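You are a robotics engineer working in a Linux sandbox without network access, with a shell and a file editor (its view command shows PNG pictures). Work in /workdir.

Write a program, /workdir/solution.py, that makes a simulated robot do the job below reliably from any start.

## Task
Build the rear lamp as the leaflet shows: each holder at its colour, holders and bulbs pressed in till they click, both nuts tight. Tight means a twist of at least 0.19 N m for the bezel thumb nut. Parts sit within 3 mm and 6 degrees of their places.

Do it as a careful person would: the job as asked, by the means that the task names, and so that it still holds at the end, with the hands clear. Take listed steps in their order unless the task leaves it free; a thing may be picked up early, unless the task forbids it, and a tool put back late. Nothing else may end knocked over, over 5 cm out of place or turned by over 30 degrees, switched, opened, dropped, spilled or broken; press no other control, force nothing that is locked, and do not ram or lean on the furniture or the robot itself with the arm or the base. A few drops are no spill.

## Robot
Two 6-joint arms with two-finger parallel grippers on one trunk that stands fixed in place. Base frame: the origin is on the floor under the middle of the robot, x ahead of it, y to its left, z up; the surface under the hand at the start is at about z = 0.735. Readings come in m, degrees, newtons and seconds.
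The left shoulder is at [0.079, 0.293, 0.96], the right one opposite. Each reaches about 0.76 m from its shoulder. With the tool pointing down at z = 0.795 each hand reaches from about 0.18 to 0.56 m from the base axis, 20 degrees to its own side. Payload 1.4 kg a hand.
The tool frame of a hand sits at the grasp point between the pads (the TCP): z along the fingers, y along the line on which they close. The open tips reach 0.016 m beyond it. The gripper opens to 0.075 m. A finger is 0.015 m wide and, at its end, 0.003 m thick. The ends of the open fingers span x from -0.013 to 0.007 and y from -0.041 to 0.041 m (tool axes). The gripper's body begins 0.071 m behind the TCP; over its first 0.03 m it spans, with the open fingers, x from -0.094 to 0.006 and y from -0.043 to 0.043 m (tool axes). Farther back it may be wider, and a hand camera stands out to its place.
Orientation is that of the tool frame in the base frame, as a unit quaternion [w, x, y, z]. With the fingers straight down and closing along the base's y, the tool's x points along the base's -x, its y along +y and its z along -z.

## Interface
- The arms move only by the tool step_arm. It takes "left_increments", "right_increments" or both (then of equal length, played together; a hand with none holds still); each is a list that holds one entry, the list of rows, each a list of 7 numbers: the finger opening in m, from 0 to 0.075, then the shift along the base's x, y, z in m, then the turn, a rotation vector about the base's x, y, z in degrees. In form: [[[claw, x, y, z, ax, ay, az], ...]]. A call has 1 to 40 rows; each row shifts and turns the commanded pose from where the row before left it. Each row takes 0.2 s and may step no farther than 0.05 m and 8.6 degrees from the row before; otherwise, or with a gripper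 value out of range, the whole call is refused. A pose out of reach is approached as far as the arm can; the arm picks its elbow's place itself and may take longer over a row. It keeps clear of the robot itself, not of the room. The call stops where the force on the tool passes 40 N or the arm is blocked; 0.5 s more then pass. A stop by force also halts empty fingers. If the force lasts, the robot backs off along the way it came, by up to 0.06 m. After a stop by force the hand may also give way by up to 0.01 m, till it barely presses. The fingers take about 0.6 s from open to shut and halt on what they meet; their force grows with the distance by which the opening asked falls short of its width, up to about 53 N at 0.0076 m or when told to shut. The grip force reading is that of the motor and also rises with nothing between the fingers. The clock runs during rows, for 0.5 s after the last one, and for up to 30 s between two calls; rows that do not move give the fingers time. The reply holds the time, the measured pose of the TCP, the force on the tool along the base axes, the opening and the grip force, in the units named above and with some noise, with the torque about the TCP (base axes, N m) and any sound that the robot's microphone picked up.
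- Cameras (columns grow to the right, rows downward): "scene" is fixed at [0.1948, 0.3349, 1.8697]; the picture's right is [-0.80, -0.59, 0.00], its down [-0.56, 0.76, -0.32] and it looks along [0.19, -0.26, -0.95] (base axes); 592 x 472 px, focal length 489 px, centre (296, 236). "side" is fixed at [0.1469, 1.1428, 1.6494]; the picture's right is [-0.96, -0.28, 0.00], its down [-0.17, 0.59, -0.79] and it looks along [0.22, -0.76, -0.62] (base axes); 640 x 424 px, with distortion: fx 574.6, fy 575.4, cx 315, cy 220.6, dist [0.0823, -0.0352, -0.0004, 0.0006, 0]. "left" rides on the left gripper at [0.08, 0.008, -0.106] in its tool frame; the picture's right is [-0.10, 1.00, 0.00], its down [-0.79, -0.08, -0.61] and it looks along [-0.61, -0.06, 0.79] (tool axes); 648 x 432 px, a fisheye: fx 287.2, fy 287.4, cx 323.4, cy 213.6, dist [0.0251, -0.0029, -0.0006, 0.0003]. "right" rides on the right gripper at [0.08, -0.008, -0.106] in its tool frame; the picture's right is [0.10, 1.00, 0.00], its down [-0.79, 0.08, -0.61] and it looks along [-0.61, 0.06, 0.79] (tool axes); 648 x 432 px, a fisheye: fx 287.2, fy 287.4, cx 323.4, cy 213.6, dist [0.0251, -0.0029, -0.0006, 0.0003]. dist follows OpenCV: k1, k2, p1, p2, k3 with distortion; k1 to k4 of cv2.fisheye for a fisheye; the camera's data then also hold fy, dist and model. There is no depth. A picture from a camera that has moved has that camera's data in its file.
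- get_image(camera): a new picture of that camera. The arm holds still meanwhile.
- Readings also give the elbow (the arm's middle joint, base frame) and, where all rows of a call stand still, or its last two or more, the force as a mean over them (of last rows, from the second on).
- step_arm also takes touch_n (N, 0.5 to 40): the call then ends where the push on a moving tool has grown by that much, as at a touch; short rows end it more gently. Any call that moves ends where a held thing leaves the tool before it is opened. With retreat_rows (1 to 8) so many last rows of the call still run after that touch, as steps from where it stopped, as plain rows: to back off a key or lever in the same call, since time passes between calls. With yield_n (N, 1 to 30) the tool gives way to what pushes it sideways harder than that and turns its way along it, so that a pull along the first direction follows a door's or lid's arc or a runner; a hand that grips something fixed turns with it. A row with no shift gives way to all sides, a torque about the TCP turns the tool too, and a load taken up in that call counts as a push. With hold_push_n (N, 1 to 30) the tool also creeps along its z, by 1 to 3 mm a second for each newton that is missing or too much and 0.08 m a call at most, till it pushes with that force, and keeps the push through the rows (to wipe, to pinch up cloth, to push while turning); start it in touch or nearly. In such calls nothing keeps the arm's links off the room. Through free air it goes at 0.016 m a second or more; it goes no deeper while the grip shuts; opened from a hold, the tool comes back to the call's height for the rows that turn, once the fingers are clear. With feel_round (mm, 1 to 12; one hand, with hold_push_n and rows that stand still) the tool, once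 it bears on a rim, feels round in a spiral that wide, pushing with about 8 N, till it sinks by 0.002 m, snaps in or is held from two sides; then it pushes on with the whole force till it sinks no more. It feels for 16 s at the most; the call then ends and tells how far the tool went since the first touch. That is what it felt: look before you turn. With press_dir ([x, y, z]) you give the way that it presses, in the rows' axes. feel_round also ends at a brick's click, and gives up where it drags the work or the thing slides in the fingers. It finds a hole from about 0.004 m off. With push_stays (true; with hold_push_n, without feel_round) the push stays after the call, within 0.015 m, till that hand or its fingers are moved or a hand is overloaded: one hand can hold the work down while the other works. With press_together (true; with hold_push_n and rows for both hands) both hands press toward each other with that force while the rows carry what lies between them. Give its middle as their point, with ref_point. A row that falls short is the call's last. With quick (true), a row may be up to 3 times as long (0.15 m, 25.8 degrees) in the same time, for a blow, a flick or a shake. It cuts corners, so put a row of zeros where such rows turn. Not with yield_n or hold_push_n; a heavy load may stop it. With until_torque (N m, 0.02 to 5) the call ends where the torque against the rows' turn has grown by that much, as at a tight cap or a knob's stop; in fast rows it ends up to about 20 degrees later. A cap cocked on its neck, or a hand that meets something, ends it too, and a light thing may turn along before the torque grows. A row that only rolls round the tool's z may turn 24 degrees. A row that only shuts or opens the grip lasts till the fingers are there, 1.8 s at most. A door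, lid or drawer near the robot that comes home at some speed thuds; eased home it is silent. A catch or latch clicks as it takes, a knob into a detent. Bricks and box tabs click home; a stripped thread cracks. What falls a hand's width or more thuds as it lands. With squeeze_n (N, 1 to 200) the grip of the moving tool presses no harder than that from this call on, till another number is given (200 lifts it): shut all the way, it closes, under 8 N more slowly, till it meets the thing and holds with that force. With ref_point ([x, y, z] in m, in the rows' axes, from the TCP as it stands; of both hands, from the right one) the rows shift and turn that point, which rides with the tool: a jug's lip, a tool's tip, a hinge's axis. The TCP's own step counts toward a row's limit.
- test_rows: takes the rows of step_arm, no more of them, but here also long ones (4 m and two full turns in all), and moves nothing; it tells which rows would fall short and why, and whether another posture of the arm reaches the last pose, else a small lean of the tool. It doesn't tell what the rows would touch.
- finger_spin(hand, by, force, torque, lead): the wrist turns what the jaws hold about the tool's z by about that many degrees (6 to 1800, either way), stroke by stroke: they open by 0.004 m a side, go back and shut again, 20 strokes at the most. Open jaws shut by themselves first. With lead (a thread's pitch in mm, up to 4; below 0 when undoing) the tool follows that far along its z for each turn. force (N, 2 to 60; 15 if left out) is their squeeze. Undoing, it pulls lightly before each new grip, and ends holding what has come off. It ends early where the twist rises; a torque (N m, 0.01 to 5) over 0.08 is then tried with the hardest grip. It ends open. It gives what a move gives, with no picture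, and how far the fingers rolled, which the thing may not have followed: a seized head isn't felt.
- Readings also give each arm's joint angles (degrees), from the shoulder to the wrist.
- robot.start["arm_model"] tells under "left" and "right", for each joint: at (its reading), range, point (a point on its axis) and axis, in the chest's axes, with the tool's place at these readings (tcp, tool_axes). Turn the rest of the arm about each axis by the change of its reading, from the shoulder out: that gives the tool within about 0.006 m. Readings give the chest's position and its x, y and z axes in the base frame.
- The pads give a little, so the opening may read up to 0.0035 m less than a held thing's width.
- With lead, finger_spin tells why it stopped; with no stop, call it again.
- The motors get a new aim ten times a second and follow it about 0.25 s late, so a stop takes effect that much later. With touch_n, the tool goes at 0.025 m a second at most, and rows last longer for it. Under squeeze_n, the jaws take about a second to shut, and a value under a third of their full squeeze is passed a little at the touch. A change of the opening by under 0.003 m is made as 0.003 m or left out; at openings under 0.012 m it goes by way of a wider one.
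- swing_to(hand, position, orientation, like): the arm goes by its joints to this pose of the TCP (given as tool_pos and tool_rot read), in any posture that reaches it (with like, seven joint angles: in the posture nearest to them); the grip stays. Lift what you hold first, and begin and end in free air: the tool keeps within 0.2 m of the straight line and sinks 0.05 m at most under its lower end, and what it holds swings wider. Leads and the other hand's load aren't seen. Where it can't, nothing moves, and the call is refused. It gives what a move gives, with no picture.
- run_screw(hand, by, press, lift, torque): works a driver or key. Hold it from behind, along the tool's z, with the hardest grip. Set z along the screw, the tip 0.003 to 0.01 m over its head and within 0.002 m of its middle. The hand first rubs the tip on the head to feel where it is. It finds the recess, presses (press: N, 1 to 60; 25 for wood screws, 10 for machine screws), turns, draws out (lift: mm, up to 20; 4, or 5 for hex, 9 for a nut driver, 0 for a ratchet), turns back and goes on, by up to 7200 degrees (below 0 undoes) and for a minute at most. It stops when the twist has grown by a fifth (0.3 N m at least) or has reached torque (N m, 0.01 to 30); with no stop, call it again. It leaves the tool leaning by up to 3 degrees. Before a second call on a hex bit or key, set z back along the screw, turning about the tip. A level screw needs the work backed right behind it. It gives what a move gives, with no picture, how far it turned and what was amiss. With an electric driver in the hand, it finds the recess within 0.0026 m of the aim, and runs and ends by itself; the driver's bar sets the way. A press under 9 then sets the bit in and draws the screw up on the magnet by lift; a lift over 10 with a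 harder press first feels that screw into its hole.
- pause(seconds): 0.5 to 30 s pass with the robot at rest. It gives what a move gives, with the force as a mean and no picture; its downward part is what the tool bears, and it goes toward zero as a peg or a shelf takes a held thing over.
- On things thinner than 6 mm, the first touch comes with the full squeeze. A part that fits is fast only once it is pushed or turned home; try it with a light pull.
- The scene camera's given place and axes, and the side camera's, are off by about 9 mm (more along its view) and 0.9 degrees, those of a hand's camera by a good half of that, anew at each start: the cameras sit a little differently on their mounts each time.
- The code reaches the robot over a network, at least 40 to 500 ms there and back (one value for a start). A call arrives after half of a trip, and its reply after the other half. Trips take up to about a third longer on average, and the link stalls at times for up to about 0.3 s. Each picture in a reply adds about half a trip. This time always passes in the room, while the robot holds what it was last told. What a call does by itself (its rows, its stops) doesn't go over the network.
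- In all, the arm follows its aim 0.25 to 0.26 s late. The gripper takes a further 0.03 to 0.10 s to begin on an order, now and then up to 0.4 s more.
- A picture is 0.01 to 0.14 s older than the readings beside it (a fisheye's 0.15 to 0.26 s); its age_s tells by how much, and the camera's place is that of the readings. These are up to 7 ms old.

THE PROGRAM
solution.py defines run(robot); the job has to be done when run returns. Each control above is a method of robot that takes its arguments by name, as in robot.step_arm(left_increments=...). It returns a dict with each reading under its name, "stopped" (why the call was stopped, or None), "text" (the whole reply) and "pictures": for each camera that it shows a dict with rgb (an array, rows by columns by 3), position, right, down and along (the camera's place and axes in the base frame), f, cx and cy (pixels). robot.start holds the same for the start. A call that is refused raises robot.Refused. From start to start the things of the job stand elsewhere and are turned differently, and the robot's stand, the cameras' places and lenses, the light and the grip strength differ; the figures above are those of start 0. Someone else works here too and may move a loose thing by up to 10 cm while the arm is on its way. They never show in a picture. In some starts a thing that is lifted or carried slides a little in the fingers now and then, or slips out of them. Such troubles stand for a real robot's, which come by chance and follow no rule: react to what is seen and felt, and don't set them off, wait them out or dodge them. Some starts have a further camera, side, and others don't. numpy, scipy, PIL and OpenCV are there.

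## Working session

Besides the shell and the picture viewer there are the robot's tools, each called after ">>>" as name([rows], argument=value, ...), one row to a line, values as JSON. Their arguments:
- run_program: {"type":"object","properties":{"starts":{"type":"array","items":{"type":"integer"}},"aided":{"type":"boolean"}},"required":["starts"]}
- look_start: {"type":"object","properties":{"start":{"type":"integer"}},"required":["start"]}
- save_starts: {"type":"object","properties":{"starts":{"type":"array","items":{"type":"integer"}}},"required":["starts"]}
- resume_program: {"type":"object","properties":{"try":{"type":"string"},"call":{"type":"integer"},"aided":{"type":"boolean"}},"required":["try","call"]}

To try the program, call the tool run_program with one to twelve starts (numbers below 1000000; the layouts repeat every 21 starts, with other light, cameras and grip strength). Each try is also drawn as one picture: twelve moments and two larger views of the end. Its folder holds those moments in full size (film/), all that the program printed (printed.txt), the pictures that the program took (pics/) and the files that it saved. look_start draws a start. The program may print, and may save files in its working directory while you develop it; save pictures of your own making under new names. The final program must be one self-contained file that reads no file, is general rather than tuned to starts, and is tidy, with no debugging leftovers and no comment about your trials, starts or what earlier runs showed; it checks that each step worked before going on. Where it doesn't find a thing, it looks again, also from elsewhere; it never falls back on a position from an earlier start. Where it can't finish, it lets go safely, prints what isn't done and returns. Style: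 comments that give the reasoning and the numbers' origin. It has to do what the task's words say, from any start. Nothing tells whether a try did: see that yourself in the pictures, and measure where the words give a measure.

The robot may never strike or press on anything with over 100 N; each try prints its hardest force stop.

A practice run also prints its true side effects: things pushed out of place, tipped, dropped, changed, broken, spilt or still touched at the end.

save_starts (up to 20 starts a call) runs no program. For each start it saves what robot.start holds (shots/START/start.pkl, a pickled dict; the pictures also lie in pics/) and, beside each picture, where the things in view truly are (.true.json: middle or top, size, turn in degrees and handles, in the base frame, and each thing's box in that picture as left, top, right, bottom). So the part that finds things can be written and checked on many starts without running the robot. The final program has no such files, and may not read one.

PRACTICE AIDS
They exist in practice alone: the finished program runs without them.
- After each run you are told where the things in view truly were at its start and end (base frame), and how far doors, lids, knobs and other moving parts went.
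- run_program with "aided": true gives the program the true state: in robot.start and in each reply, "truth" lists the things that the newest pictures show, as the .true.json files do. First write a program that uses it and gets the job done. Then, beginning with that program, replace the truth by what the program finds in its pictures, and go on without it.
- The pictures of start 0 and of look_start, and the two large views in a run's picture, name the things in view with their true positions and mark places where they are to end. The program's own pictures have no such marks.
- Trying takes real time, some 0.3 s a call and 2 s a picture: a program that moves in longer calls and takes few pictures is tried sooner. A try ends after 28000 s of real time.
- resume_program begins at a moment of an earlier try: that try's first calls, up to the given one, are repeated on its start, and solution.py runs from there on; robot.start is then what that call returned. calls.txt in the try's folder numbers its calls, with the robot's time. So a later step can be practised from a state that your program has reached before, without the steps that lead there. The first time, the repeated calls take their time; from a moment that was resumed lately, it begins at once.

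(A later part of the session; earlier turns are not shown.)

```bash
cd /workdir && wc -l src/* && cat src/p1_arm*
```

```text
   243 src/p1_arm.py
   229 src/p2_view.py
   269 src/p3_shape.py
   151 src/p4_parts.py
   115 src/p5_find.py
   308 src/p5b_parts.py
   141 src/p6_rig.py
   331 src/p7_plan.py
   194 src/p8_eyes.py
   594 src/p9_job.py
  2575 total
from collections import Counter, namedtuple
from contextlib import suppress

import cv2
import numpy as np
from scipy import ndimage
from scipy.spatial.transform import Rotation
import sys; sys.path.insert(0, "/workdir/dev"); import dbg; from dbg import log, snap, s6   #D

MM = 0.001
DEG = np.pi / 180
EX, EY, EZ = np.eye(3)
TABLE = 0.735                       # height of the work top (task sheet)
HANDS = ("left", "right")
SIDE = {"left": 1.0, "right": -1.0}


class Trouble(Exception):
    """A step did not work; the caller looks again and retries, or gives up."""


class NoWay(Trouble):
    """No clear way was found for a move, so nothing has moved."""


class Missing(Trouble):
    """A thing was not found anywhere on the table."""


# ----------------------------------------------------------------------------------------------
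# Geometry
# ----------------------------------------------------------------------------------------------

def unit(v):
    v = np.asarray(v, float)
    return v / (np.linalg.norm(v, axis=-1, keepdims=True) + 1e-12)


def turn(axis, angle):
    """Rotation matrices about the x (0), y (1) or z (2) axis, for an array of angles."""
    angle = np.asarray(angle, float)
    R = np.zeros(angle.shape + (3, 3))
    i, j = (axis + 1) % 3, (axis + 2) % 3
    R[..., axis, axis] = 1
    R[..., i, i] = R[..., j, j] = np.cos(angle)
    R[..., j, i] = np.sin(angle)
    R[..., i, j] = -np.sin(angle)
    return R


def expm(v):
    return Rotation.from_rotvec(v).as_matrix()


def logm(R):
    return Rotation.from_matrix(R).as_rotvec()


def swing(a, b):
    """The shortest rotation that takes direction a to direction b."""
    axis = np.cross(a, b)
    if np.linalg.norm(axis) < 1e-9:
        axis = np.cross(a, EX if abs(a[0]) < 0.9 else EY)
    return expm(unit(axis) * angle_between(a, b))


def angle_between(a, b):
    return np.arctan2(np.linalg.norm(np.cross(a, b), axis=-1), np.sum(np.multiply(a, b), -1))


def wrap(angle):
    return (angle + np.pi) % (2 * np.pi) - np.pi


class Pose:
    """A rigid frame, or an array of them: origin p and axes as the columns of R."""

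    def __init__(self, p=(0, 0, 0), R=np.eye(3)):
        self.p, self.R = np.array(p, float), np.array(R, float)

    def __matmul__(self, other):
        return Pose(self.p + (self.R @ other.p[..., None])[..., 0], self.R @ other.R)

    def __getitem__(self, index):
        return Pose(self.p[index], self.R[index])

    def inv(self):
        Rt = np.swapaxes(self.R, -1, -2)
        return Pose(-(Rt @ self.p[..., None])[..., 0], Rt)

    def out(self, points):
        """Points of this frame, in the outer frame."""
        points = np.asarray(points, float) @ np.swapaxes(self.R, -1, -2)
        return points + (self.p if self.p.ndim == 1 else self.p[:, None])

    def into(self, points):
        return (np.asarray(points, float) - self.p) @ self.R

    def shifted(self, shift):
        return Pose(self.p + shift, self.R)

    def nudged(self, step):
        """Shifted by step[:3] and turned about its origin by step[3:], in outer axes."""
        return Pose(self.p + step[:3], expm(step[3:]) @ self.R)

    def minus(self, other):
        return np.r_[self.p - other.p, logm(self.R @ other.R.T)]

    @property
    def axis(self):
        return self.R[..., 2]

    @property
    def yaw(self):
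        return np.arctan2(self.R[..., 1, 0], self.R[..., 0, 0])


def flat(x, y, z, yaw=0.0):
    return Pose([x, y, z], turn(2, yaw))


def grid(*axes):
    """Every combination of the given values, one to a row."""
    return np.stack(np.meshgrid(*axes, indexing="ij"), -1).reshape(-1, len(axes))


def span(half, step):
    n = int(round(half / step))
    return np.arange(-n, n + 1) * step


# ----------------------------------------------------------------------------------------------
# Arm: link lengths and ranges are those of robot.start["arm_model"], turned back to a square
# posture. Both arms use the same signs here: yaw, three pitches, side swing, roll.
# ----------------------------------------------------------------------------------------------

SHOULDER_OUT, UPPER, FORE, FORE_SET, WRIST, HAND, CRANK = 0.02, 0.264, 0.245, 0.06, 0.074, 0.1663, 0.044
FORE_LENGTH, FORE_BEND = np.hypot(FORE, FORE_SET), np.arctan2(FORE_SET, FORE)
JOINT_LOW = np.array([-148, -88, 22, -88, -88, -118]) * DEG    # elbow: stay 8 degrees off straight
JOINT_HIGH = np.array([148, 118, 175, 88, 88, 118]) * DEG
DOWN = np.diag([-1.0, 1.0, -1.0])


def lean(heading, tilt):
    """Tool axes with a level closing line. The camera faces `heading`; a positive tilt swings
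    the fingers that way and the camera down."""
    return turn(2, heading) @ turn(1, -np.asarray(tilt, float)) @ DOWN


class Arm:
    """Kinematics of one arm, and the map between what its motors read and where it truly is."""

    # Unknowns of the calibration: six joint zeros, shift and tilt of the shoulder, and the sag
    # of joints 2 to 5 (rad per N m of gravity torque).
    ERROR_MEAN = np.r_[0, 0.5, np.zeros(8), -1.0, 0.05, 0.04, 0.25, 0.27] * DEG
    ERROR_SD = np.r_[np.array([1, 1, 1, 3, 3, 2]) * DEG, [8 * MM] * 3, [0.7 * DEG] * 2,
                     np.array([0.04, 0.04, 0.2, 0.15]) * DEG]
    PLAY = np.array([0, 0, 0, 0.12, 0.12, 0]) * DEG     # gear play, taken up by the hand's weight

    def __init__(self, hand):
        self.hand = hand
        self.base = np.array([0.06, 0.3 * SIDE[hand], 0.96])
        self.error = self.ERROR_MEAN.copy()
        self.table_tint = np.zeros(2)           # the table's colour to this arm's camera

    def chain(self, q):
        """Tool pose, and a point and the direction of each joint axis."""
        q = np.asarray(q, float)
        R1 = turn(2, q[..., 0])
        R2 = R1 @ turn(1, q[..., 1])
        R3 = R2 @ turn(1, q[..., 2] - np.pi / 2)
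        R4 = R3 @ turn(1, q[..., 3] - np.pi / 2)
        R5 = R4 @ turn(0, q[..., 4])
        R = R5 @ turn(2, q[..., 5]) @ DOWN
        shoulder = self.base + R1[..., 0] * SHOULDER_OUT
        elbow = shoulder + R2[..., 2] * UPPER
        wrist = elbow + R3[..., 0] * FORE + R3[..., 2] * FORE_SET
        cross = wrist - R4[..., 2] * WRIST
        tcp = cross + R[..., 0] * CRANK + R[..., 2] * HAND
        points = np.stack([self.base + 0 * tcp, shoulder, elbow, wrist, cross, cross], -2)
        axes = np.stack([R1[..., 2], R1[..., 1], R1[..., 1], R1[..., 1], R4[..., 0], R5[..., 2]], -2)
        return Pose(tcp, R), points, axes

    def forward(self, q):
        return self.chain(q)[0]

    def inverse(self, pose):
        """Joint angles for a tool pose. The last two axes cross in the arm's upright plane,
        which gives the first joint; the rest is a plane two-link problem."""
        w = pose.p - pose.R[..., 0] * CRANK - pose.R[..., 2] * HAND - self.base
        yaw = np.arctan2(w[..., 1], w[..., 0])
        M = turn(2, -yaw) @ pose.R @ DOWN
        pitch = np.arctan2(M[..., 0, 2], M[..., 2, 2])
        r = np.hypot(w[..., 0], w[..., 1]) - SHOULDER_OUT + WRIST * np.sin(pitch)
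        z = w[..., 2] + WRIST * np.cos(pitch)
        bend = np.arccos(np.clip((r * r + z * z - UPPER ** 2 - FORE_LENGTH ** 2) / (2 * UPPER * FORE_LENGTH), -1, 0.999))
        lift = np.arctan2(r, z) - np.arctan2(FORE_LENGTH * np.sin(bend), UPPER + FORE_LENGTH * np.cos(bend))
        elbow = bend + FORE_BEND
        return np.stack([yaw, lift, elbow, pitch + np.pi - lift - elbow,
                         -np.arcsin(np.clip(M[..., 1, 2], -1, 1)), np.arctan2(M[..., 1, 0], M[..., 1, 1])], -1)

    def gravity(self, q):
        """Rough gravity torques (N m); only their shape matters, the calibration scales them."""
        tool, points, axes = self.chain(q)
        middles = [(points[..., j, :] + points[..., j + 1, :]) / 2 for j in (1, 2, 3)]
        middles += [points[..., 4, :] + tool.axis * 0.02, points[..., 4, :] + tool.axis * 0.09 + tool.R[..., 0] * 0.01]
        torque = np.zeros(np.shape(q))
        for link, (middle, kg) in enumerate(zip(middles, (1.2, 0.9, 0.45, 0.4, 0.55)), 1):
            moment = np.cross(middle[..., None, :] - points, -9.81 * kg * EZ)
            torque[..., :link + 1] += np.sum(moment * axes, -1)[..., :link + 1]
        return torque

    def bend(self, q, error):
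        torque = self.gravity(q)
        return error[:6] + np.r_[0, error[11:15], 0] * torque + self.PLAY * np.tanh(torque / 0.05)

    def stand(self, error):
        R = expm(np.r_[error[9:11], 0])
        return Pose(self.base + error[6:9] - R @ self.base, R)

    def true_pose(self, q, error=None):
        """Where the tool is when the motors read q."""
        error = self.error if error is None else error
        return self.stand(error) @ self.forward(q + self.bend(q, error))

    def joints_for(self, pose):
        """The motor readings at which the tool truly is at this pose."""
        q = self.inverse(self.stand(self.error).inv() @ pose)
        return q - self.bend(q - self.error[:6], self.error)

    def slack(self, pose):
        """Angle left to the nearest joint limit at this pose; negative when out of reach."""
        q = self.joints_for(pose)
        straight = q[..., 2] + self.error[2] < JOINT_LOW[2]
        return np.where(straight, -1.0, np.minimum(q - JOINT_LOW, JOINT_HIGH - q).min(-1))

    def bearing(self, point):
        return np.arctan2(point[..., 1] - self.base[1], point[..., 0] - self.base[0])

    def distance(self, point):
        return np.linalg.norm((point - self.base)[..., :2], axis=-1)
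```

```bash
cd /workdir && cat src/p6_rig*
```

```text
# ----------------------------------------------------------------------------------------------
# Moving. Poses are true ones; the arm's model turns them into what the motors have to read.
# ----------------------------------------------------------------------------------------------

WIDE = 0.075
STIFFNESS = np.array([80, 80, 80, 10, 10, 10])      # of the joints, N m per rad: their lag under a known push


class Rig:
    def __init__(self, robot):
        self.robot, self.reply, self.clicks = robot, robot.start, 0
        self.arms = {hand: Arm(hand) for hand in HANDS}
        self.mount = dict(RECKONED_MOUNT)
        self.aim = {hand: self.reading(hand) for hand in HANDS}       # the commanded poses
        self.drift = {hand: np.zeros(6) for hand in HANDS}            # the model's error just here
        self.opening = {hand: WIDE for hand in HANDS}

    def reading(self, hand):
        turned = Rotation.from_quat(np.roll(self.reply[hand + "_tool_rot"], -1))
        return Pose(self.reply[hand + "_tool_pos"], turned.as_matrix())

    def joints(self, hand):
        return self.arms[hand].inverse(self.reading(hand))

    def tool(self, hand):
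        return self.arms[hand].true_pose(self.joints(hand)).nudged(self.drift[hand])

    def lag(self, hand):
        return self.aim[hand].minus(self.reading(hand))

    def width(self, hand):
        return self.reply[hand + "_gripper_width"]

    def force(self, hand):
        return np.array(self.reply.get(hand + "_mean force") or self.reply[hand + "_force"])

    def twist(self, hand):
        """The torque with which the tool turns clockwise, seen from above."""
        return self.reply[hand + "_ft_torque"][2]

    def look(self, hand):
        """A picture is older than its pose, so it only counts once the arm has come to rest."""
        for _ in range(3):
            before = self.reading(hand)
            picture = self.call("get_image", camera=hand)["pictures"][hand]
            if np.linalg.norm(self.reading(hand).p - before.p) < 0.4 * MM:
                break
            log("still moving", self.reading(hand).minus(before) / s6)   #D
        return View(picture, self.arms[hand], self.mount[hand], self.width(hand))

    def trust(self, view):
        """Moves from here on start at the place where this view was found to be."""
        self.drift[view.arm.hand] = view.tool.minus(view.reckoned())

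    def call(self, control, **arguments):
        try:
            reply = getattr(self.robot, control)(**arguments)
        except self.robot.Refused as refusal:
            raise Trouble(f"{control} was refused: {refusal}")
        dbg.heard(reply, control)   #D
        self.reply = {**{key: value for key, value in self.reply.items() if "mean" not in key}, **reply}
        self.clicks += sum(line.startswith("heard") and ("snap" in line or "click" in line) for line in reply["text"].split("\n"))
        return reply

    def play(self, paths, **options):
        """Sends the hands through lists of commanded poses. Returns why they stopped, or None."""
        longest = max(map(len, paths.values()))
        for first in range(0, longest, 40):
            rows, passed = {}, {hand: [self.aim[hand]] for hand in paths}
            for hand, path in paths.items():
                passed[hand] += [path[min(i, len(path) - 1)] for i in range(first, min(first + 40, longest))]
                steps = [b.minus(a) for a, b in zip(passed[hand], passed[hand][1:])]
                rows[hand + "_increments"] = [[[self.opening[hand], *map(float, s[:3]), *map(float, s[3:] / DEG)] for s in steps]]
            reply = self.call("step_arm", **rows, **options)
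            stopped = reply["stopped"] or ("out of reach" if "out of reach" in reply["text"] else None)
            for hand in paths:          # a stop sets the command back to where the tool is
                self.aim[hand] = self.reading(hand) if stopped else passed[hand][-1]
            dbg.joints(self, paths)   #D
            if stopped:
                return stopped
        return None

    def run(self, paths, **options):
        """As play, for moves that nothing should stop."""
        stopped = self.play(paths, **options)
        if stopped:
            raise Trouble(f"a move was stopped ({stopped})")

    def joint_path(self, hand, goals, pace=0.035):
        """Commanded poses along straight lines in joint space, within a row's limits."""
        arm, path = self.arms[hand], []
        q = arm.inverse(self.aim[hand])
        for goal in goals:
            fine = arm.forward(np.linspace(q, goal, 21))
            fastest = max(np.linalg.norm(np.diff(fine.p, axis=0), axis=1).max() / pace,
                          np.linalg.norm(logm(fine.R[1:] @ np.swapaxes(fine.R[:-1], 1, 2)), axis=1).max() / (230 * DEG * pace))
            path += [arm.forward(x) for x in np.linspace(q, goal, int(20 * fastest) + 2)[1:]]
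            path, q = path + path[-1:], goal           # a row of rest keeps the lagging arm from cutting the corner
        return path

    def go(self, hand, *poses, pace=0.035):
        """A move through free air."""
        arm = self.arms[hand]
        self.drift[hand] = np.zeros(6)
        path = self.joint_path(hand, [arm.joints_for(pose) for pose in poses], pace)
        self.run({hand: path + path[-1:]})
        if np.abs(self.aim[hand].minus(self.reading(hand)) / s6).max() > 14: log("AIM OFF", hand, self.aim[hand].minus(self.reading(hand)) / s6)   #D

    def command_for(self, hand, pose, lag=np.zeros(6), wind=0):
        """The command, kept within the arm's reach, under which a lagging tool comes to this pose."""
        arm = self.arms[hand]
        command = arm.forward(arm.joints_for(pose.nudged(-self.drift[hand])) + wind).nudged(lag)
        return arm.forward(arm.inverse(command))

    def line(self, hand, goal, pace=0.01):
        """Takes the tool straight to the goal. Friction keeps each joint behind its command by
        about as much as on the last move, provided that it goes on the same way."""
        lag = self.lag(hand)
        path = [self.command_for(hand, pose, lag) for pose in between(self.tool(hand), goal, pace)]
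        self.run({hand: path + path[-1:]})

    def push(self, hand, pose, lag, newtons, point):
        """Leads the tool to this pose and pushes down through this point. The joints are springs,
        so each is commanded past its place by its own share of the load."""
        _, pivots, axes = self.arms[hand].chain(self.joints(hand))
        wind = np.sum(axes * np.cross(point - pivots, -EZ * newtons), -1) / STIFFNESS
        path = between(self.aim[hand], self.command_for(hand, pose, lag, wind), 4 * MM)
        return self.play({hand: path + path[-1:] * 2})

    def set_fingers(self, hand, opening, **options):
        self.opening[hand] = float(np.clip(opening, 0, WIDE))
        self.play({hand: [self.aim[hand]] * 3}, **options)


def between(start, goal, pace):
    """Even steps from one pose to another; a turn counts as if on a lever of 0.27 m."""
    step = goal.minus(start)
    n = int(max(np.linalg.norm(step[:3]), np.linalg.norm(step[3:]) * 0.27) / pace) + 1
    return [start.nudged(step * (i + 1) / n) for i in range(n)]
```

```bash
cd /workdir && cat src/p7_plan*
```

```text
# ----------------------------------------------------------------------------------------------
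# Planning: what the hand would touch, ways through the room, places to look from, and grips
# ----------------------------------------------------------------------------------------------

TIP = FINGER[1, 2]


def hand_balls(opening):
    """Centres (tool frame) and radii of balls that cover the hand, as measured by touching the table
    at many leans. The margin that they include grows from nothing at the fingertips to a few mm."""
    balls = []
    for z in (15.5, 13, 9, 4, -1, -6, -12, -19, -27, -36, -46, -58):
        back = np.interp(-z, [-15.5, -13.7, 41.2, 66], [-5.5, -6.7, -54.6, -77])
        thick = np.interp(-z, [-15.5, 11.8, 53.2, 66], [2.7, 7.5, 24.8, 30])
        radius, step = np.interp(-z, [-6, 6, 50], [0, 1, 4]), np.interp(-z, [-6, 50], [4.5, 12])
        balls += [(x, side * (opening / 2 / MM + y), z, radius) for side in (-1, 1)
                  for x in np.linspace(back, 6.7, int((6.7 - back) / step) + 2) for y in np.linspace(0, thick, int(thick / 12) + 2)]
    balls += [(x, y, -78 - x / 14, 21) for x, y in grid(np.linspace(-84, -6, 5), np.linspace(-38, 38, 5))]
    balls += [(x, y, -108, 32) for x, y in grid([-68, -20], [-26, 26])]
    balls += [(84, y, -116, 20) for y in (-16, 0, 16)] + [(50, 0, -125, 20), (22, 0, -125, 20)]       # camera and its stalk
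    balls += [(-44, 0, -160, 55)]                                                                   # wrist
    balls = np.array(balls) * MM
    return balls[:, :3], balls[:, 3]


class Room:
    """Everything that the arms have to keep clear of."""
    DECK_EDGE, DECK_TOP = 0.17, 0.87          # the robot's own deck juts over the table's front edge
    TRUNK_EDGE, TRUNK_TOP = 0.14, 1.02        # nearer to its trunk, test_rows refuses poses

    def __init__(self, bodies=(), ends=(-0.55, 0.55), shunned=()):
        self.bodies, self.ends = list(bodies), np.array(ends)
        self.shunned = list(shunned)          # tool poses at which the present step has gone wrong

    def others(self, *without):
        return [body for body in self.bodies if body not in without]

    def distance(self, points, without=(), reach=15 * MM):
        x, y, z = np.moveaxis(points, -1, 0)
        walls = np.minimum(y - self.ends[0], self.ends[1] + 0.03 - y)
        robot = np.minimum(np.maximum(x - self.DECK_EDGE, z - self.DECK_TOP), np.maximum(x - self.TRUNK_EDGE, z - self.TRUNK_TOP))
        return np.minimum(np.minimum(walls, robot), room_distance(points, self.others(*without), reach))

    def clearance(self, arm, poses, opening, load=(), without=()):
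        """How near hand, forearm and load (points in the tool frame) come to anything at each pose."""
        centres, radii = hand_balls(opening)
        joints = arm.chain(arm.joints_for(poses))[1]
        points = np.concatenate([poses.out(np.r_[centres, np.reshape(load, (-1, 3))]), joints[:, 2:4], joints[:, 2:4].mean(1, keepdims=True)], 1)
        radii = np.r_[radii, np.zeros(len(load)), [0.055] * 3]
        return np.minimum((self.distance(points, without, radii + 20 * MM) - radii).min(-1), 20 * MM)

    def strain(self, arm, poses, opening, without=()):
        """What speaks against each pose (about 1 for a small flaw): little clearance, a joint
        near its limit, a leaning tool. Infinite where it is out of reach or something is in the way."""
        slack, tilt, side = arm.slack(poses) / DEG, np.arccos(np.clip(-poses.axis[:, 2], -1, 1)) / DEG, np.abs(poses.R[:, 2, 1])
        cost = np.where((slack > 0) & (tilt < 66) & (side < 0.67), np.maximum(2 - slack / 7, 0) ** 2 + (tilt / 45) ** 2 + 3 * side, np.inf)
        for pose in self.shunned:
            cost += 4 * (np.linalg.norm(poses.p - pose.p, axis=1) < 0.06) * np.exp(-np.sum((poses.R - pose.R) ** 2, (1, 2)) / 0.2)
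        some = np.isfinite(cost)
        if some.any():
            cost[some] += tightness(self.clearance(arm, poses[some], opening, without=without))
        return cost


def tightness(gap):
    return np.where(gap > -1 * MM, np.maximum(2 - gap / (2 * MM), 0) ** 2, np.inf)


def lowest(poses, opening, load=()):
    """Height over the table of the lowest point of hand and load."""
    centres, radii = hand_balls(opening)
    return (poses.out(np.r_[centres, np.reshape(load, (-1, 3))])[..., 2] - np.r_[radii, np.zeros(len(load))]).min(-1) - TABLE


def stack(poses):
    return Pose([pose.p for pose in poses], [pose.R for pose in poses])


OVER_PARTS = 65 * MM            # clears every loose part, also one that has been moved unseen


def route(room, arm, start, goal, opening, load=()):
    """Poses that lead clear from start to goal: up, across, and down, as low as will do."""
    ends = stack([start, goal])
    low, need = lowest(ends, opening, load), min(15 * MM, room.clearance(arm, ends, opening, load).min() - 2 * MM)
    for height, pull in sorted(grid(OVER_PARTS + np.array([0, 0.03, 0.06, 0.1, 0.15]), [0, 0.015, 0.05, 0.12]).tolist(), key=sum):
        inward = unit((arm.base - ends.p) * [1, 1, 0]) * np.clip(arm.distance(ends.p) - 0.27, 0, pull)[:, None]
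        raised = ends.shifted(EZ * np.maximum(height - low, 0)[:, None] + inward)
        stops = stack([start, raised[0], raised[1], goal])
        if arm.slack(raised).min() < min(0, arm.slack(ends).min() - 1e-3):
            continue
        q = arm.joints_for(stops)
        legs = [arm.true_pose(np.linspace(a, b, int(np.abs(b - a).max() / (2.5 * DEG)) + 4)) for a, b in zip(q, q[1:])]
        if lowest(legs[1], opening, load).min() > OVER_PARTS - 10 * MM and all(room.clearance(arm, leg, opening, load).min() > need for leg in legs):
            return [stops[i] for i in (1, 2, 3) if i == 3 or np.abs(q[i] - q[i - 1]).max() > 0.2 * DEG and (i == 1 or np.abs(q[3] - q[2]).max() > 0.2 * DEG)]
    raise NoWay("there is no clear way for the arm")


def viewpoints(room, arm, point, count, seen_from=()):
    """Tool poses from which the camera sees the point from near by, and from other sides than
    those it has been seen from."""
    heading, tilt, sight, distance = grid(arm.bearing(point) + span(100 * DEG, 25 * DEG), np.arange(-20, 56, 15) * DEG,
                                          np.array([10, 24, 42]) * DEG, [0.18, 0.21, 0.26]).T
    R = lean(heading, tilt)
    toward = -(R @ turn(1, -sight))[..., 2]                # sight: angle from the fingers' direction, away from the camera
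    poses = Pose(point + toward * distance[:, None] - R @ RECKONED_MOUNT[arm.hand].p, R)
    cost = distance / 0.05 + (sight > 0.6) + np.abs(heading - arm.bearing(point)) * 0.4 + np.maximum(0.75 - toward[:, 2], 0) * 10
    usable = (arm.slack(poses) > 12 * DEG) & (lowest(poses, WIDE) > OVER_PARTS + 5 * MM)
    if usable.any():
        usable[usable] = room.clearance(arm, poses[usable], WIDE) > 18 * MM
    sameness = lambda direction: 5 * np.exp(-(angle_between(toward, direction) / (30 * DEG)) ** 2)
    cost, chosen = np.where(usable, cost, np.inf) + sum(sameness(eye - point) for eye in seen_from), []
    while len(chosen) < count and np.isfinite(cost.min()):
        chosen.append(cost.argmin())
        cost += sameness(toward[chosen[-1]])
        cost[chosen[-1]] = np.inf
    return [poses[k] for k in sorted(chosen, key=lambda k: heading[k])]


def way_out(pose):
    """The direction, as near upward as can be, in which open fingers slide off what is between them."""
    return unit(EZ - pose.R[..., 1] * pose.R[..., 2, 1, None])


def grips(point, bite, headings, leans):
    """Tool poses (body frame) that close on a point, with the fingertips `bite` beyond it."""
    R = lean(*grid(headings, leans).T)
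    return Pose(point - R[..., 2] * (TIP - bite), R)


def taking(room, arm, body, holds, width):
    """The cost of taking the body with each of the holds, and the opening to come with."""
    poses, options = body.pose @ holds, []
    for play, price in ((11 * MM, 0), (7 * MM, 0.7), (4 * MM, 2.5)):
        options.append(room.strain(arm, poses, min(width + play, WIDE)) + price)
    cost, some = np.min(options, 0), np.isfinite(np.min(options, 0))
    if some.any():
        askew = body.shape.distance(holds[some].out(hand_balls(width + 2 * MM)[0])).min(-1) < 0      # on a wider part of it
        cost[some] += np.where(askew, np.inf, tightness(room.clearance(arm, poses[some], width, without=[body]) + 2 * MM))
    return cost, np.minimum(width + np.array([11, 7, 4])[np.argmin(options, 0)] * MM, WIDE)


def way_is_clear(room, arm, pose, opening, without=()):
    """Whether the hand can come down to this pose, no nearer to anything than it is at the end."""
    poses = stack([pose.shifted(way_out(pose) * rise * MM) for rise in (0, 4, 8, 13, 19, 26, 34, 43, 55)])
    gap = room.clearance(arm, poses, opening, without=without)
    return gap.min() > min(gap[0], 3 * MM) - 1 * MM and arm.slack(poses).min() > -1e-9


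def placing(room, arm, places, hold, width, without=(), extra=0):
    """The best of the places (poses of the body) for a hand with this hold, and its cost."""
    poses = places @ hold
    cost = room.strain(arm, poses, min(width + LET_GO, WIDE), without) + extra
    for k in np.argsort(cost)[:6]:
        if np.isfinite(cost[k]) and way_is_clear(room, arm, poses[k], min(width + LET_GO, WIDE), without):
            return cost[k], places[k]
    return np.inf, None


LET_GO = 8 * MM                 # by this much the fingers open to leave a part
SPINS = np.arange(-180, 180, 15) * DEG


def spun(pose):
    """A round part's pose, turned every way about its axis."""
    return pose @ Pose(np.zeros((len(SPINS), 3)), turn(2, SPINS))


def free_spot(room, arms, without=()):
    """A bare place on the table that these arms reach easily, away from where the lamp is built."""
    spots = grid(np.arange(0.25, 0.5, 0.015), span(0.48, 0.015), [TABLE + 0.005])
    spots = spots[~within(spots, (0, 0.39), (-0.23, 0.23))]
    free = np.min([body.distance(spots) for body in room.others(*without)] + [spots[:, 1] - room.ends[0] - 0.08], 0)
    far = np.max([np.abs(arm.distance(spots) - 0.31) for arm in arms], 0)
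    return spots[np.argmin(np.maximum(0.09 - free, 0) ** 2 * 4 + far ** 2 + (free < 0.04))] - EZ * 0.005


class Grip:
    """How a hand takes a body: the tool's pose in the body's frame, the body's width there, and the
    opening to come with. `final` tells whether a part can go into the lamp in this grip."""

    def __init__(self, hand, hold, width, opening, final=False):
        self.hand, self.hold, self.width, self.opening, self.final = hand, hold, width, opening, final


# The most that the tool may lean while a part goes home: presses need the force in line with the
# wrist, and a nut is turned about the tool's z. A bulb can also be stood loosely in its holder.
MOST_LEAN = {"holder": 11 * DEG, "bulb": 11 * DEG, "cup": 46 * DEG, "lens": 46 * DEG, "nut": 0.1 * DEG}


def can_finish(arm, kind, seat):
    """Whether the arm reaches a seat with the tool upright; for a nut, all through the wrist's strokes."""
    slack = arm.slack(spun(seat) @ grips(EZ * kind.grips[0], kind.bite, [0], [0])[0])
    return np.mean(slack > 5 * DEG) > (0.55 if kind.name == "nut" else 0)


NUT_OPENING = 36 * MM


def stroke_round(arm, kind, stud):
    """Upright tool poses round a nut, clockwise in steps of 7.5 degrees, as far as the arm can roll."""
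    angles = arm.bearing(stud) - span(90 * DEG, 7.5 * DEG)
    poses = Pose(np.tile(stud, (len(angles), 1)), turn(2, angles)) @ grips(EZ * kind.grips[0], kind.bite, [0], [0])[0]
    return [poses[k] for k in np.nonzero(arm.slack(poses) > 8 * DEG)[0]]


def relay_spot(room, arms, arm, part, seat):
    """Where this arm can set a part down for the arm that will finish with it."""
    able = [other for other in arms if seat and can_finish(other, part.kind, seat)] or [arm]
    return free_spot(room, [arm, arm if arm in able else able[0]], [part])


LEANS = np.arange(-180, 180, 5) * DEG


def grip_styles(kind):
    """The ways to hold a part: their price, the holds, the width, and whether it can go home so.
    The last is by its two ends, for a part that has rolled against something."""
    for price, height, bite in [(0, kind.grips[0], kind.bite), (1, kind.grips[0], 3 * MM)] + [(1.5, z, 4.5 * MM) for z in kind.grips[1:]]:
        yield price, grips(EZ * height, bite, np.arange(0, 360, 10) * DEG, LEANS), kind.width_at(height), height == kind.grips[0]
    yield 1.5, Pose(kind.middle, turn(1, -np.pi / 2)) @ grips(np.zeros(3), 4.5 * MM, [np.pi / 2, -np.pi / 2], LEANS), kind.length, False


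def plan_grip(room, arms, part, seat, lay_price):
    """The cost of the best next grip on a part, and that grip: one that serves at its seat (if any) too,
    else one that brings it to a bare place on the table, standing if it can, to be taken anew."""
    least, best = np.inf, None
    part.pose = Pose(part.pose.p, turn(2, np.arctan2(*part.pose.axis[1::-1])) @ turn(1, np.arccos(np.clip(part.pose.axis[2], -1, 1))))
    for arm in sorted(arms, key=lambda arm: arm.distance(part.pose.p)):
        spot = relay_spot(room, arms, arm, part, seat)
        for price, holds, width, final in grip_styles(part.kind):
            if price >= least:
                continue
            cost, opening = taking(room, arm, part, holds, width)
            cost = (cost + price).reshape(-1, len(LEANS))
            for j in np.argsort(cost.min(0)):
                usable = [i * len(LEANS) + j for i in np.argsort(cost[:, j])[:4] if cost[i, j] < least]
                k = next((k for k in usable if way_is_clear(room, arm, part.pose @ holds[k], opening[k])), None)
                if k is not None:
                    grip = Grip(arm.hand, holds[k], width, opening[k], final and bool(seat))
                    total = cost.flat[k] + plan_place(room, arm, part, grip, seat, spot, lay_price, least - cost.flat[k])[0]
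                    if total < least:
                        least, best = total, grip
    if best: log("grip", part, best.hand, "cost", least, "tilt", np.arccos(-(part.pose @ best.hold).axis[2]) / DEG, "width", best.width / MM, "opening", best.opening / MM)   #D
    return least, best


def in_the_way(room, arms, part, seat, lay_price, cost):
    """A loose neighbour that is better taken away first, if the best grip beside it costs this much."""
    near = [body for body in room.others(part) if isinstance(body, Part) and not body.place and np.linalg.norm(body.middle - part.middle) < 0.22]
    least, grip = plan_grip(Room(room.others(*near), room.ends, room.shunned), arms, part, seat, lay_price) if near and cost > 7 else (np.inf, None)
    if least + 7 < cost:
        centres, radii = hand_balls(grip.opening)
        gap = lambda body: (body.distance((part.pose @ grip.hold).out(centres)) - radii).min()
        for body in sorted([body for body in near if gap(body) < 8 * MM], key=gap):
            if least + plan_grip(room, arms, body, None, 3)[0] + 4 < cost:
                return body
    return None


def plan_place(room, arm, part, grip, seat, spot, lay_price, limit=np.inf, leeway=0):
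    """Where this grip best brings the part: the cost, the purpose, and the part's pose there."""
    x, y, z = grip.hold.R[:, 1]
    square = Pose(R=turn(2, np.arctan2(x, y + z * z)))      # the closing line along the part's y, unless it is along its axis
    hold, best = square @ grip.hold, (np.inf, None, None)
    for purpose, price, places, extra in destinations(room, arm, part, grip.final, seat, spot, np.arctan2(hold.axis[0], -hold.axis[2]), lay_price, leeway):
        if price < min(limit, best[0]):
            cost, place = placing(room, arm, places, hold, grip.width, [part], extra)
            if price + cost < best[0]:
                best = price + cost, purpose, place @ square
    return best


def destinations(room, arm, part, final, seat, spot, leaning, lay_price, leeway):
    """Where a hold with this lean can bring a part: purpose, its price, the poses, their own prices."""
    kind = part.kind
    if final and abs(leaning) < MOST_LEAN[kind.name] + leeway and (kind.name != "nut" or can_finish(arm, kind, seat)):
        roll = wrap(spun(seat).yaw - arm.bearing(seat.p))
        yield "home", abs(leaning), spun(seat), roll ** 2 * (kind.name == "nut")
    elif final and kind.name == "bulb" and abs(leaning) < 66 * DEG:
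        yield "loose", 1.5 + (leaning < 0), spun(seat), 0       # leaning backward, the globe hides the holder
    # The hand can lean by some 40 degrees either way before it meets the table, which is hardly enough
    # to stand up a lying part. Let go a little askew, the part rights itself: it would topple at 25.
    for askew in np.array([0, 6, 12]) * DEG if kind.name != "bulb" and abs(leaning) < 66 * DEG else ():
        R = turn(2, SPINS) @ turn(1, np.sign(leaning) * askew)
        yield "stand", 2.5 + 20 * leeway + (askew / (9 * DEG)) ** 2, set_on(kind, spot, R), 0
    if abs(leaning) > 25 * DEG:
        places = set_on(kind, spot, turn(2, SPINS) @ turn(1, np.sign(leaning) * kind.lies))
        toward = np.arctan2(places.axis[:, 1], places.axis[:, 0]) + np.pi
        after = places.out(EZ[None] * kind.grips[0])[:, 0], lean(toward, 40 * DEG)       # the hold that will stand it up
        after = Pose(after[0] - after[1][..., 2] * (TIP - kind.bite), after[1])
        yield "lay", lay_price + 20 * leeway, places, np.minimum(room.strain(arm, after, kind.width + LET_GO, [part]), 6) - 0.8


def set_on(kind, spot, R):
    """The poses with these axes at which a part touches the table with its middle over the spot."""
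    return Pose(spot - R @ kind.middle - EZ * ((kind.skin - kind.middle) @ R[0, 2]).min(), R)


# Holds on the bezel, a plate of 5 mm: across its width, with the fingertips just over what it lies
# on, and through its two middle holes, which lets the hand lean as far as the reach needs.
ACROSS_BEZEL = grips(EZ * 2.5 * MM, 2 * MM, [0, np.pi], np.array([-7, -3, 3]) * DEG)
BY_WEB = grips(EZ * 2.5 * MM, 10 * MM, [np.pi / 2, -np.pi / 2], np.arange(0, 54, 3) * DEG)


def plan_carry(room, arms, body, holds, width, places, extra=0):
    """The best hand, hold and place for carrying a flat body: cost, grip and place."""
    best = np.inf, None, None
    for arm in arms:
        poses, opening = body.pose @ holds, min(width + 11 * MM, WIDE)
        cost = room.strain(arm, poses.shifted(EZ * 3 * MM), opening, [body])
        for k in np.argsort(cost)[:4]:
            if cost[k] < best[0]:
                lifted = places.shifted(EZ * max(0, -lowest(places[:1] @ holds[k], width)[0]))
                total = cost[k] + room.strain(arm, (lifted @ holds[k]).shifted(EZ * 3 * MM), opening, [body]) + extra
                if total.min() < best[0]:
                    best = total.min(), Grip(arm.hand, holds[k], width, opening), lifted[total.argmin()]
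    return best


def bezel_spots(room, arms, bezel):
    """Bare places on the table where the bezel can be taken across its width, and their prices."""
    x, y, yaw = grid(np.arange(0.28, 0.54, 0.02), span(0.44, 0.04), bezel.pose.yaw + span(60 * DEG, 10 * DEG)).T
    places = Pose(np.c_[x, y, np.full(len(x), TABLE)], turn(2, yaw))
    rim = places.out(grid(span(0.176, 0.022), span(0.033, 0.033), [0.005]))
    free = np.min([body.distance(rim).min(1) for body in room.others(bezel)] + [room.distance(rim + EZ * 0.04).min(1)], 0)
    free, keep = np.minimum(free, 25 * MM), np.nonzero(free > 10 * MM)[0]
    after = np.min([room.strain(arm, (places[keep] @ ACROSS_BEZEL[k]).shifted(EZ * 4 * MM), WIDE, [bezel]) for arm in arms for k in (0, 3)], 0)
    return places[keep[after < 6]], (after + (25 * MM - free[keep]) / (10 * MM))[after < 6]
```

```bash
cd /workdir && cat src/p8_eyes*
```

```text
# ----------------------------------------------------------------------------------------------
# The work place: getting about in it, and keeping track of what is where
# ----------------------------------------------------------------------------------------------

OTHER = {"left": "right", "right": "left"}
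PARK = {hand: Pose([0.30, 0.35 * SIDE[hand], 0.95], lean(0, 0)) for hand in HANDS}

# First views of the left hand (mirrored for the right): bearing from the shoulder, distance, height,
# heading against that bearing, tilt. They see the middle of the table while every joint takes
# several angles, and stay over it, clear of whatever stands at its ends and its back.
FIRST_VIEWS = ((-30, 0.42, 0.87, 90, -30), (-45, 0.40, 0.87, 75, 30), (-40, 0.42, 0.87, 45, 30), (-50, 0.52, 0.90, 45, 20),
               (-35, 0.38, 0.87, 30, 30), (-30, 0.54, 0.87, 30, 20), (-25, 0.50, 0.87, 0, 10), (-5, 0.38, 0.87, 30, -10),
               (0, 0.46, 0.87, -30, 10), (5, 0.48, 0.87, -90, 0))
ACROSS = -np.pi / 2 + span(20 * DEG, 0.7 * DEG)       # long things lie roughly along the table
DEPTHS = (0.16, 0.79)                                 # the part of the table's depth that the arms reach


class Bench:
    def __init__(self, robot):
        self.rig, self.room = Rig(robot), Room()
        self.arms = self.rig.arms
        self.parked, self.housing, self.bezel = set(), None, None

    def park(self, hand):
        if hand not in self.parked:
            self.travel(hand, PARK[hand], alone=False)
            self.parked.add(hand)

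    def travel(self, hand, goal, load=(), alone=True):
        """Takes a hand to a pose by a clear way, with the other one out of the way."""
        if alone:
            self.park(OTHER[hand])
        self.parked.discard(hand)
        opening = self.rig.width(hand) if len(load) else max(self.rig.opening[hand], self.rig.width(hand))
        self.rig.go(hand, *route(self.room, self.arms[hand], self.rig.tool(hand), goal, opening, load))

    def first_views(self, hand):
        """Calibrates a hand's camera on its fingers, over bare table, and takes the first views."""
        rig, arm, side = self.rig, self.arms[hand], SIDE[hand]
        place = np.array([0.27, side * 0.1, 0.86])
        rig.go(hand, Pose(place, lean(arm.bearing(place), -25 * DEG)))
        fingers, views = [], []
        for opening in (0.03, 0.055, WIDE):
            rig.set_fingers(hand, opening)
            fingers.append(rig.look(hand))
        arm.table_tint = np.median(tint(fingers[-1].smooth())[60:200, 200:450].reshape(-1, 2), 0)
        rig.mount[hand], share = calibrate_mount(fingers)
        log(hand, "mount", share, rig.mount[hand].minus(RECKONED_MOUNT[hand]) / s6)   #D
        for bearing, distance, z, heading, tilt in FIRST_VIEWS:
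            place = np.r_[(arm.base + distance * turn(2, side * bearing * DEG)[:, 0])[:2], z]
            rig.go(hand, Pose(place, lean(side * (bearing + heading) * DEG, tilt * DEG)))
            views.append(rig.look(hand))
        rig.go(hand, PARK[hand])
        return views

    def survey(self):
        """Finds the furniture, calibrates the arms on it, and then finds the parts."""
        for hand in HANDS:
            self.rig.go(hand, PARK[hand])
        views = [view for hand in HANDS for view in self.first_views(hand)]
        self.parked, arms = set(HANDS), list(self.arms.values())
        self.housing = calibrate_on_housing(views)
        for view in views:
            view.put(view.reckoned())
        self.bezel = search_flat(views, BEZEL, TABLE + BEZEL_LIES * MM, (0.5, 0.72), (-0.2, 0.2), ACROSS)
        furniture = [self.housing, self.bezel, search_flat(views, BOARD, TABLE, (0.4, 0.62), (0.2, 0.55), ACROSS),
                     search_flat(views, RACK, TABLE, (0.4, 0.62), (-0.55, -0.2), np.r_[ACROSS, ACROSS + np.pi])]
        fit(views, furniture, arms=arms, reaches=(3, 3, 2))
        rest = Body(REST, flat(*self.bezel.pose.p[:2], TABLE, self.bezel.pose.yaw))
        self.room.bodies, self.room.ends = furniture + [find_leaflet(views, self.bezel), rest], find_table_ends(views)
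        log("ends", self.room.ends, [(b.pose.p * 1000, round(b.pose.yaw / DEG)) for b in self.room.bodies])   #D
        self.cover(views, (0.36, 0.69), self.room.ends + [0.09, -0.09])
        fit(views, furniture, arms=arms, reaches=(3, 2))
        log("survey", len(views), np.std([v.tool.minus(v.reckoned()) for v in views], 0) / s6, [float(round(agreement(views[::2], b)[0], 2)) for b in furniture])   #D
        self.take_stock(views, DEPTHS, self.room.ends + [0.02, -0.02])

    def cover(self, views, xs, ys, count=3):
        """Adds views until each place within the bounds shows in several from near by."""
        spaced = lambda ends: np.linspace(*ends, int(np.ceil(np.ptp(ends) / 0.115)) + 1)
        leaflet = next(body for body in self.room.bodies if body.shape is LEAFLET)
        for point in grid(spaced(ys), spaced(xs), [TABLE + 0.02])[:, [1, 0, 2]]:
            along, behind, _ = leaflet.pose.into(point)
            if behind < -0.02 or abs(along) > 0.23:
                self.look_round(views, point, count)
        return views

    def look_round(self, views, point, count):
        arm, ball = self.arms["left" if point[1] > 0 else "right"], point + 0.03 * np.r_[np.eye(3)[:2], -np.eye(3)[:2]]
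        eyes = [view.camera.p for view in views if np.linalg.norm(view.camera.p - point) < 0.27 and view.sees(ball).all()]
        for pose in viewpoints(self.room, arm, point, count - len(eyes), eyes) if len(eyes) < count else ():
            with suppress(NoWay):
                self.rig.opening[arm.hand] = WIDE
                self.travel(arm.hand, pose)
                views.append(self.rig.look(arm.hand))
        return views

    def furniture(self):
        return [body for body in self.room.bodies if body.shape in (HOUSING, BOARD, RACK)]

    def loose(self):
        return [body for body in self.room.bodies if isinstance(body, Part) and not body.place]

    def fitted(self):
        return [body for body in self.room.bodies if body.place]

    def take_stock(self, views, xs, ys):
        """Replaces what was known of the loose parts within the bounds by what the views show."""
        gone = [part for part in self.loose() if within(part.middle, xs, ys)]
        self.room.bodies = self.room.others(*gone)
        wanted = {sort: number - sum(isinstance(body, Part) and body.sort == sort for body in self.room.bodies) for sort, number in STOCK.items()}
        dbg.stock(views, self.room.bodies, wanted, xs, ys, gone, globals())   #D
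        found = find_parts(views, wanted, self.room.bodies, xs, ys, gone)
        self.room.bodies += found
        for p in found: log("  found", p, p.middle * 1000, "tilt", np.arccos(p.pose.axis[2]) / DEG, "merit", p.merit, *[(p.middle - g.middle) * 1000 for g in gone if g.sort == p.sort][:1])   #D
        return found

    def register(self, views):
        """Lines fresh views up on the furniture near them, which may itself have crept a little."""
        near = [body.expect_level(1 * MM, 0.3 * DEG) for body in self.furniture() if any(body.distance(view.camera.p) < 0.25 for view in views)]
        near = [body for body in near if agreement(views, body, self.room.bodies)[0] > 0.15]
        if near:
            fit(views, near, self.room.bodies, (3, 2))
        self.ride()

    def ride(self):
        for body in self.fitted():
            body.pose = self.housing.pose @ body.place

    def search(self, centre, half):
        """Looks afresh at a square of the table."""
        xs = np.clip(centre[0] + np.array([-half, half]), *DEPTHS)
        ys = np.clip(centre[1] + np.array([-half, half]), *(self.room.ends + [0.02, -0.02]))
        views = self.look_round([], centre, 4) if half < 0.06 else self.cover([], xs + [0.04, -0.04], ys + [0.04, -0.04], 4)
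        self.register(views)
        found = self.take_stock(views, xs, ys)
        for p in found[:1]: [snap(f"insp{i}", v, [p], self.room.bodies, p.middle, 50) for i, v in enumerate(views_of(views, p.middle, 0.01, 2))]   #D
        return found

    def find(self, sort, last, skip=0):
        """A loose part of this sort near the place `last`, just seen from close by. It is looked for where
        it is known to be, then round there (someone may have moved it by 0.1 m), then all over the table."""
        for half in (0.14, 0.14, 1.0, None):
            known = sorted((part for part in self.loose() if part.sort == sort), key=lambda part: np.linalg.norm(part.middle - last))
            if known:
                last = known[0 if self.housing.distance(known[0].middle) < 0.05 else skip % len(known)].middle
                found = [part for part in self.search(last, 0.045) if part.sort == sort]
                if found:
                    return min(found, key=lambda part: np.linalg.norm(part.middle - last))
            if half and (known or half > 0.5):
                self.search(last, half)
        raise Missing(f"no {sort[1]} {sort[0]} is to be found")

    def find_plate(self, body, spread, heights=(0,)):
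        """Finds the housing or the bezel at one of these heights (mm): first where it was, then up to
        0.13 m from there. Returns the views, which are aimed `spread` to either side of its middle."""
        old, views, others = body.pose, [], self.room.others(body)
        for half, turning, enough in ((0.015, 4 * DEG, 0.38), (0.13, 40 * DEG, 0.3)):
            for x, y in grid(span(half, 0.12), span(half, 0.12)):
                for side in (-spread, spread):
                    self.look_round(views, old.out([x + side, y, body.shape.middle[2]]), 3)
            if body is not self.housing:
                self.register(views)
            found = []
            for z in sorted(TABLE + np.array(heights) * MM, key=lambda z: abs(z - old.p[2]))[:1 if half < 0.1 else None]:
                body.pose = search_flat(views, body.shape, z, *(old.p[:2, None] + [-half, half]), old.yaw + span(turning, 0.7 * DEG)).pose
                self.ride()
                fit(views, [body.expect_level(5 * MM, 2 * DEG)], others)
                found.append((agreement(views, body, others)[0], body.pose))
            share, body.pose = max(found, key=lambda f: f[0])
            self.ride()
            log("plate", len(views), share, body.pose.p * 1000, body.pose.yaw / DEG, np.std([v.tool.minus(v.reckoned()) / s6 for v in views], 0))   #D
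            if share > enough:
                return views
        body.pose = old
        self.ride()
        raise Missing(f"the {'housing' if body is self.housing else 'bezel'} is not to be found")

    def sight(self, hand, bodies, view=None, hidden_by=()):
        """Finds from one picture where the tool is against these bodies, and how well the first shows."""
        view, others = view or self.rig.look(hand), [*self.room.bodies, *hidden_by]
        view.put(self.rig.tool(hand))
        before = self.rig.tool(hand).inv() @ bodies[0].pose   #D
        shifts = grid(span(12 * MM, 1 * MM), span(12 * MM, 1 * MM), [0])
        score = sum(support([view], body, shifts, others) for body in bodies) - 0.003 * np.linalg.norm(shifts, axis=1) / MM
        view.put(view.tool.shifted(-shifts[score.argmax()]))
        fit([view], bodies, others, (3, 2))
        self.rig.trust(view)
        self.ride()
        share, count = agreement([view], bodies[0], others)
        log("sight", "q", view.q / DEG, share, count, "drift", self.rig.drift[hand] / s6, "moved in tool", (view.tool.inv() @ bodies[0].pose).minus(before) / s6)   #D
        snap("sight", view, [*bodies, *hidden_by], others, view.tool.out([0, 0, 0.035]), 110)   #D
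        return share
```

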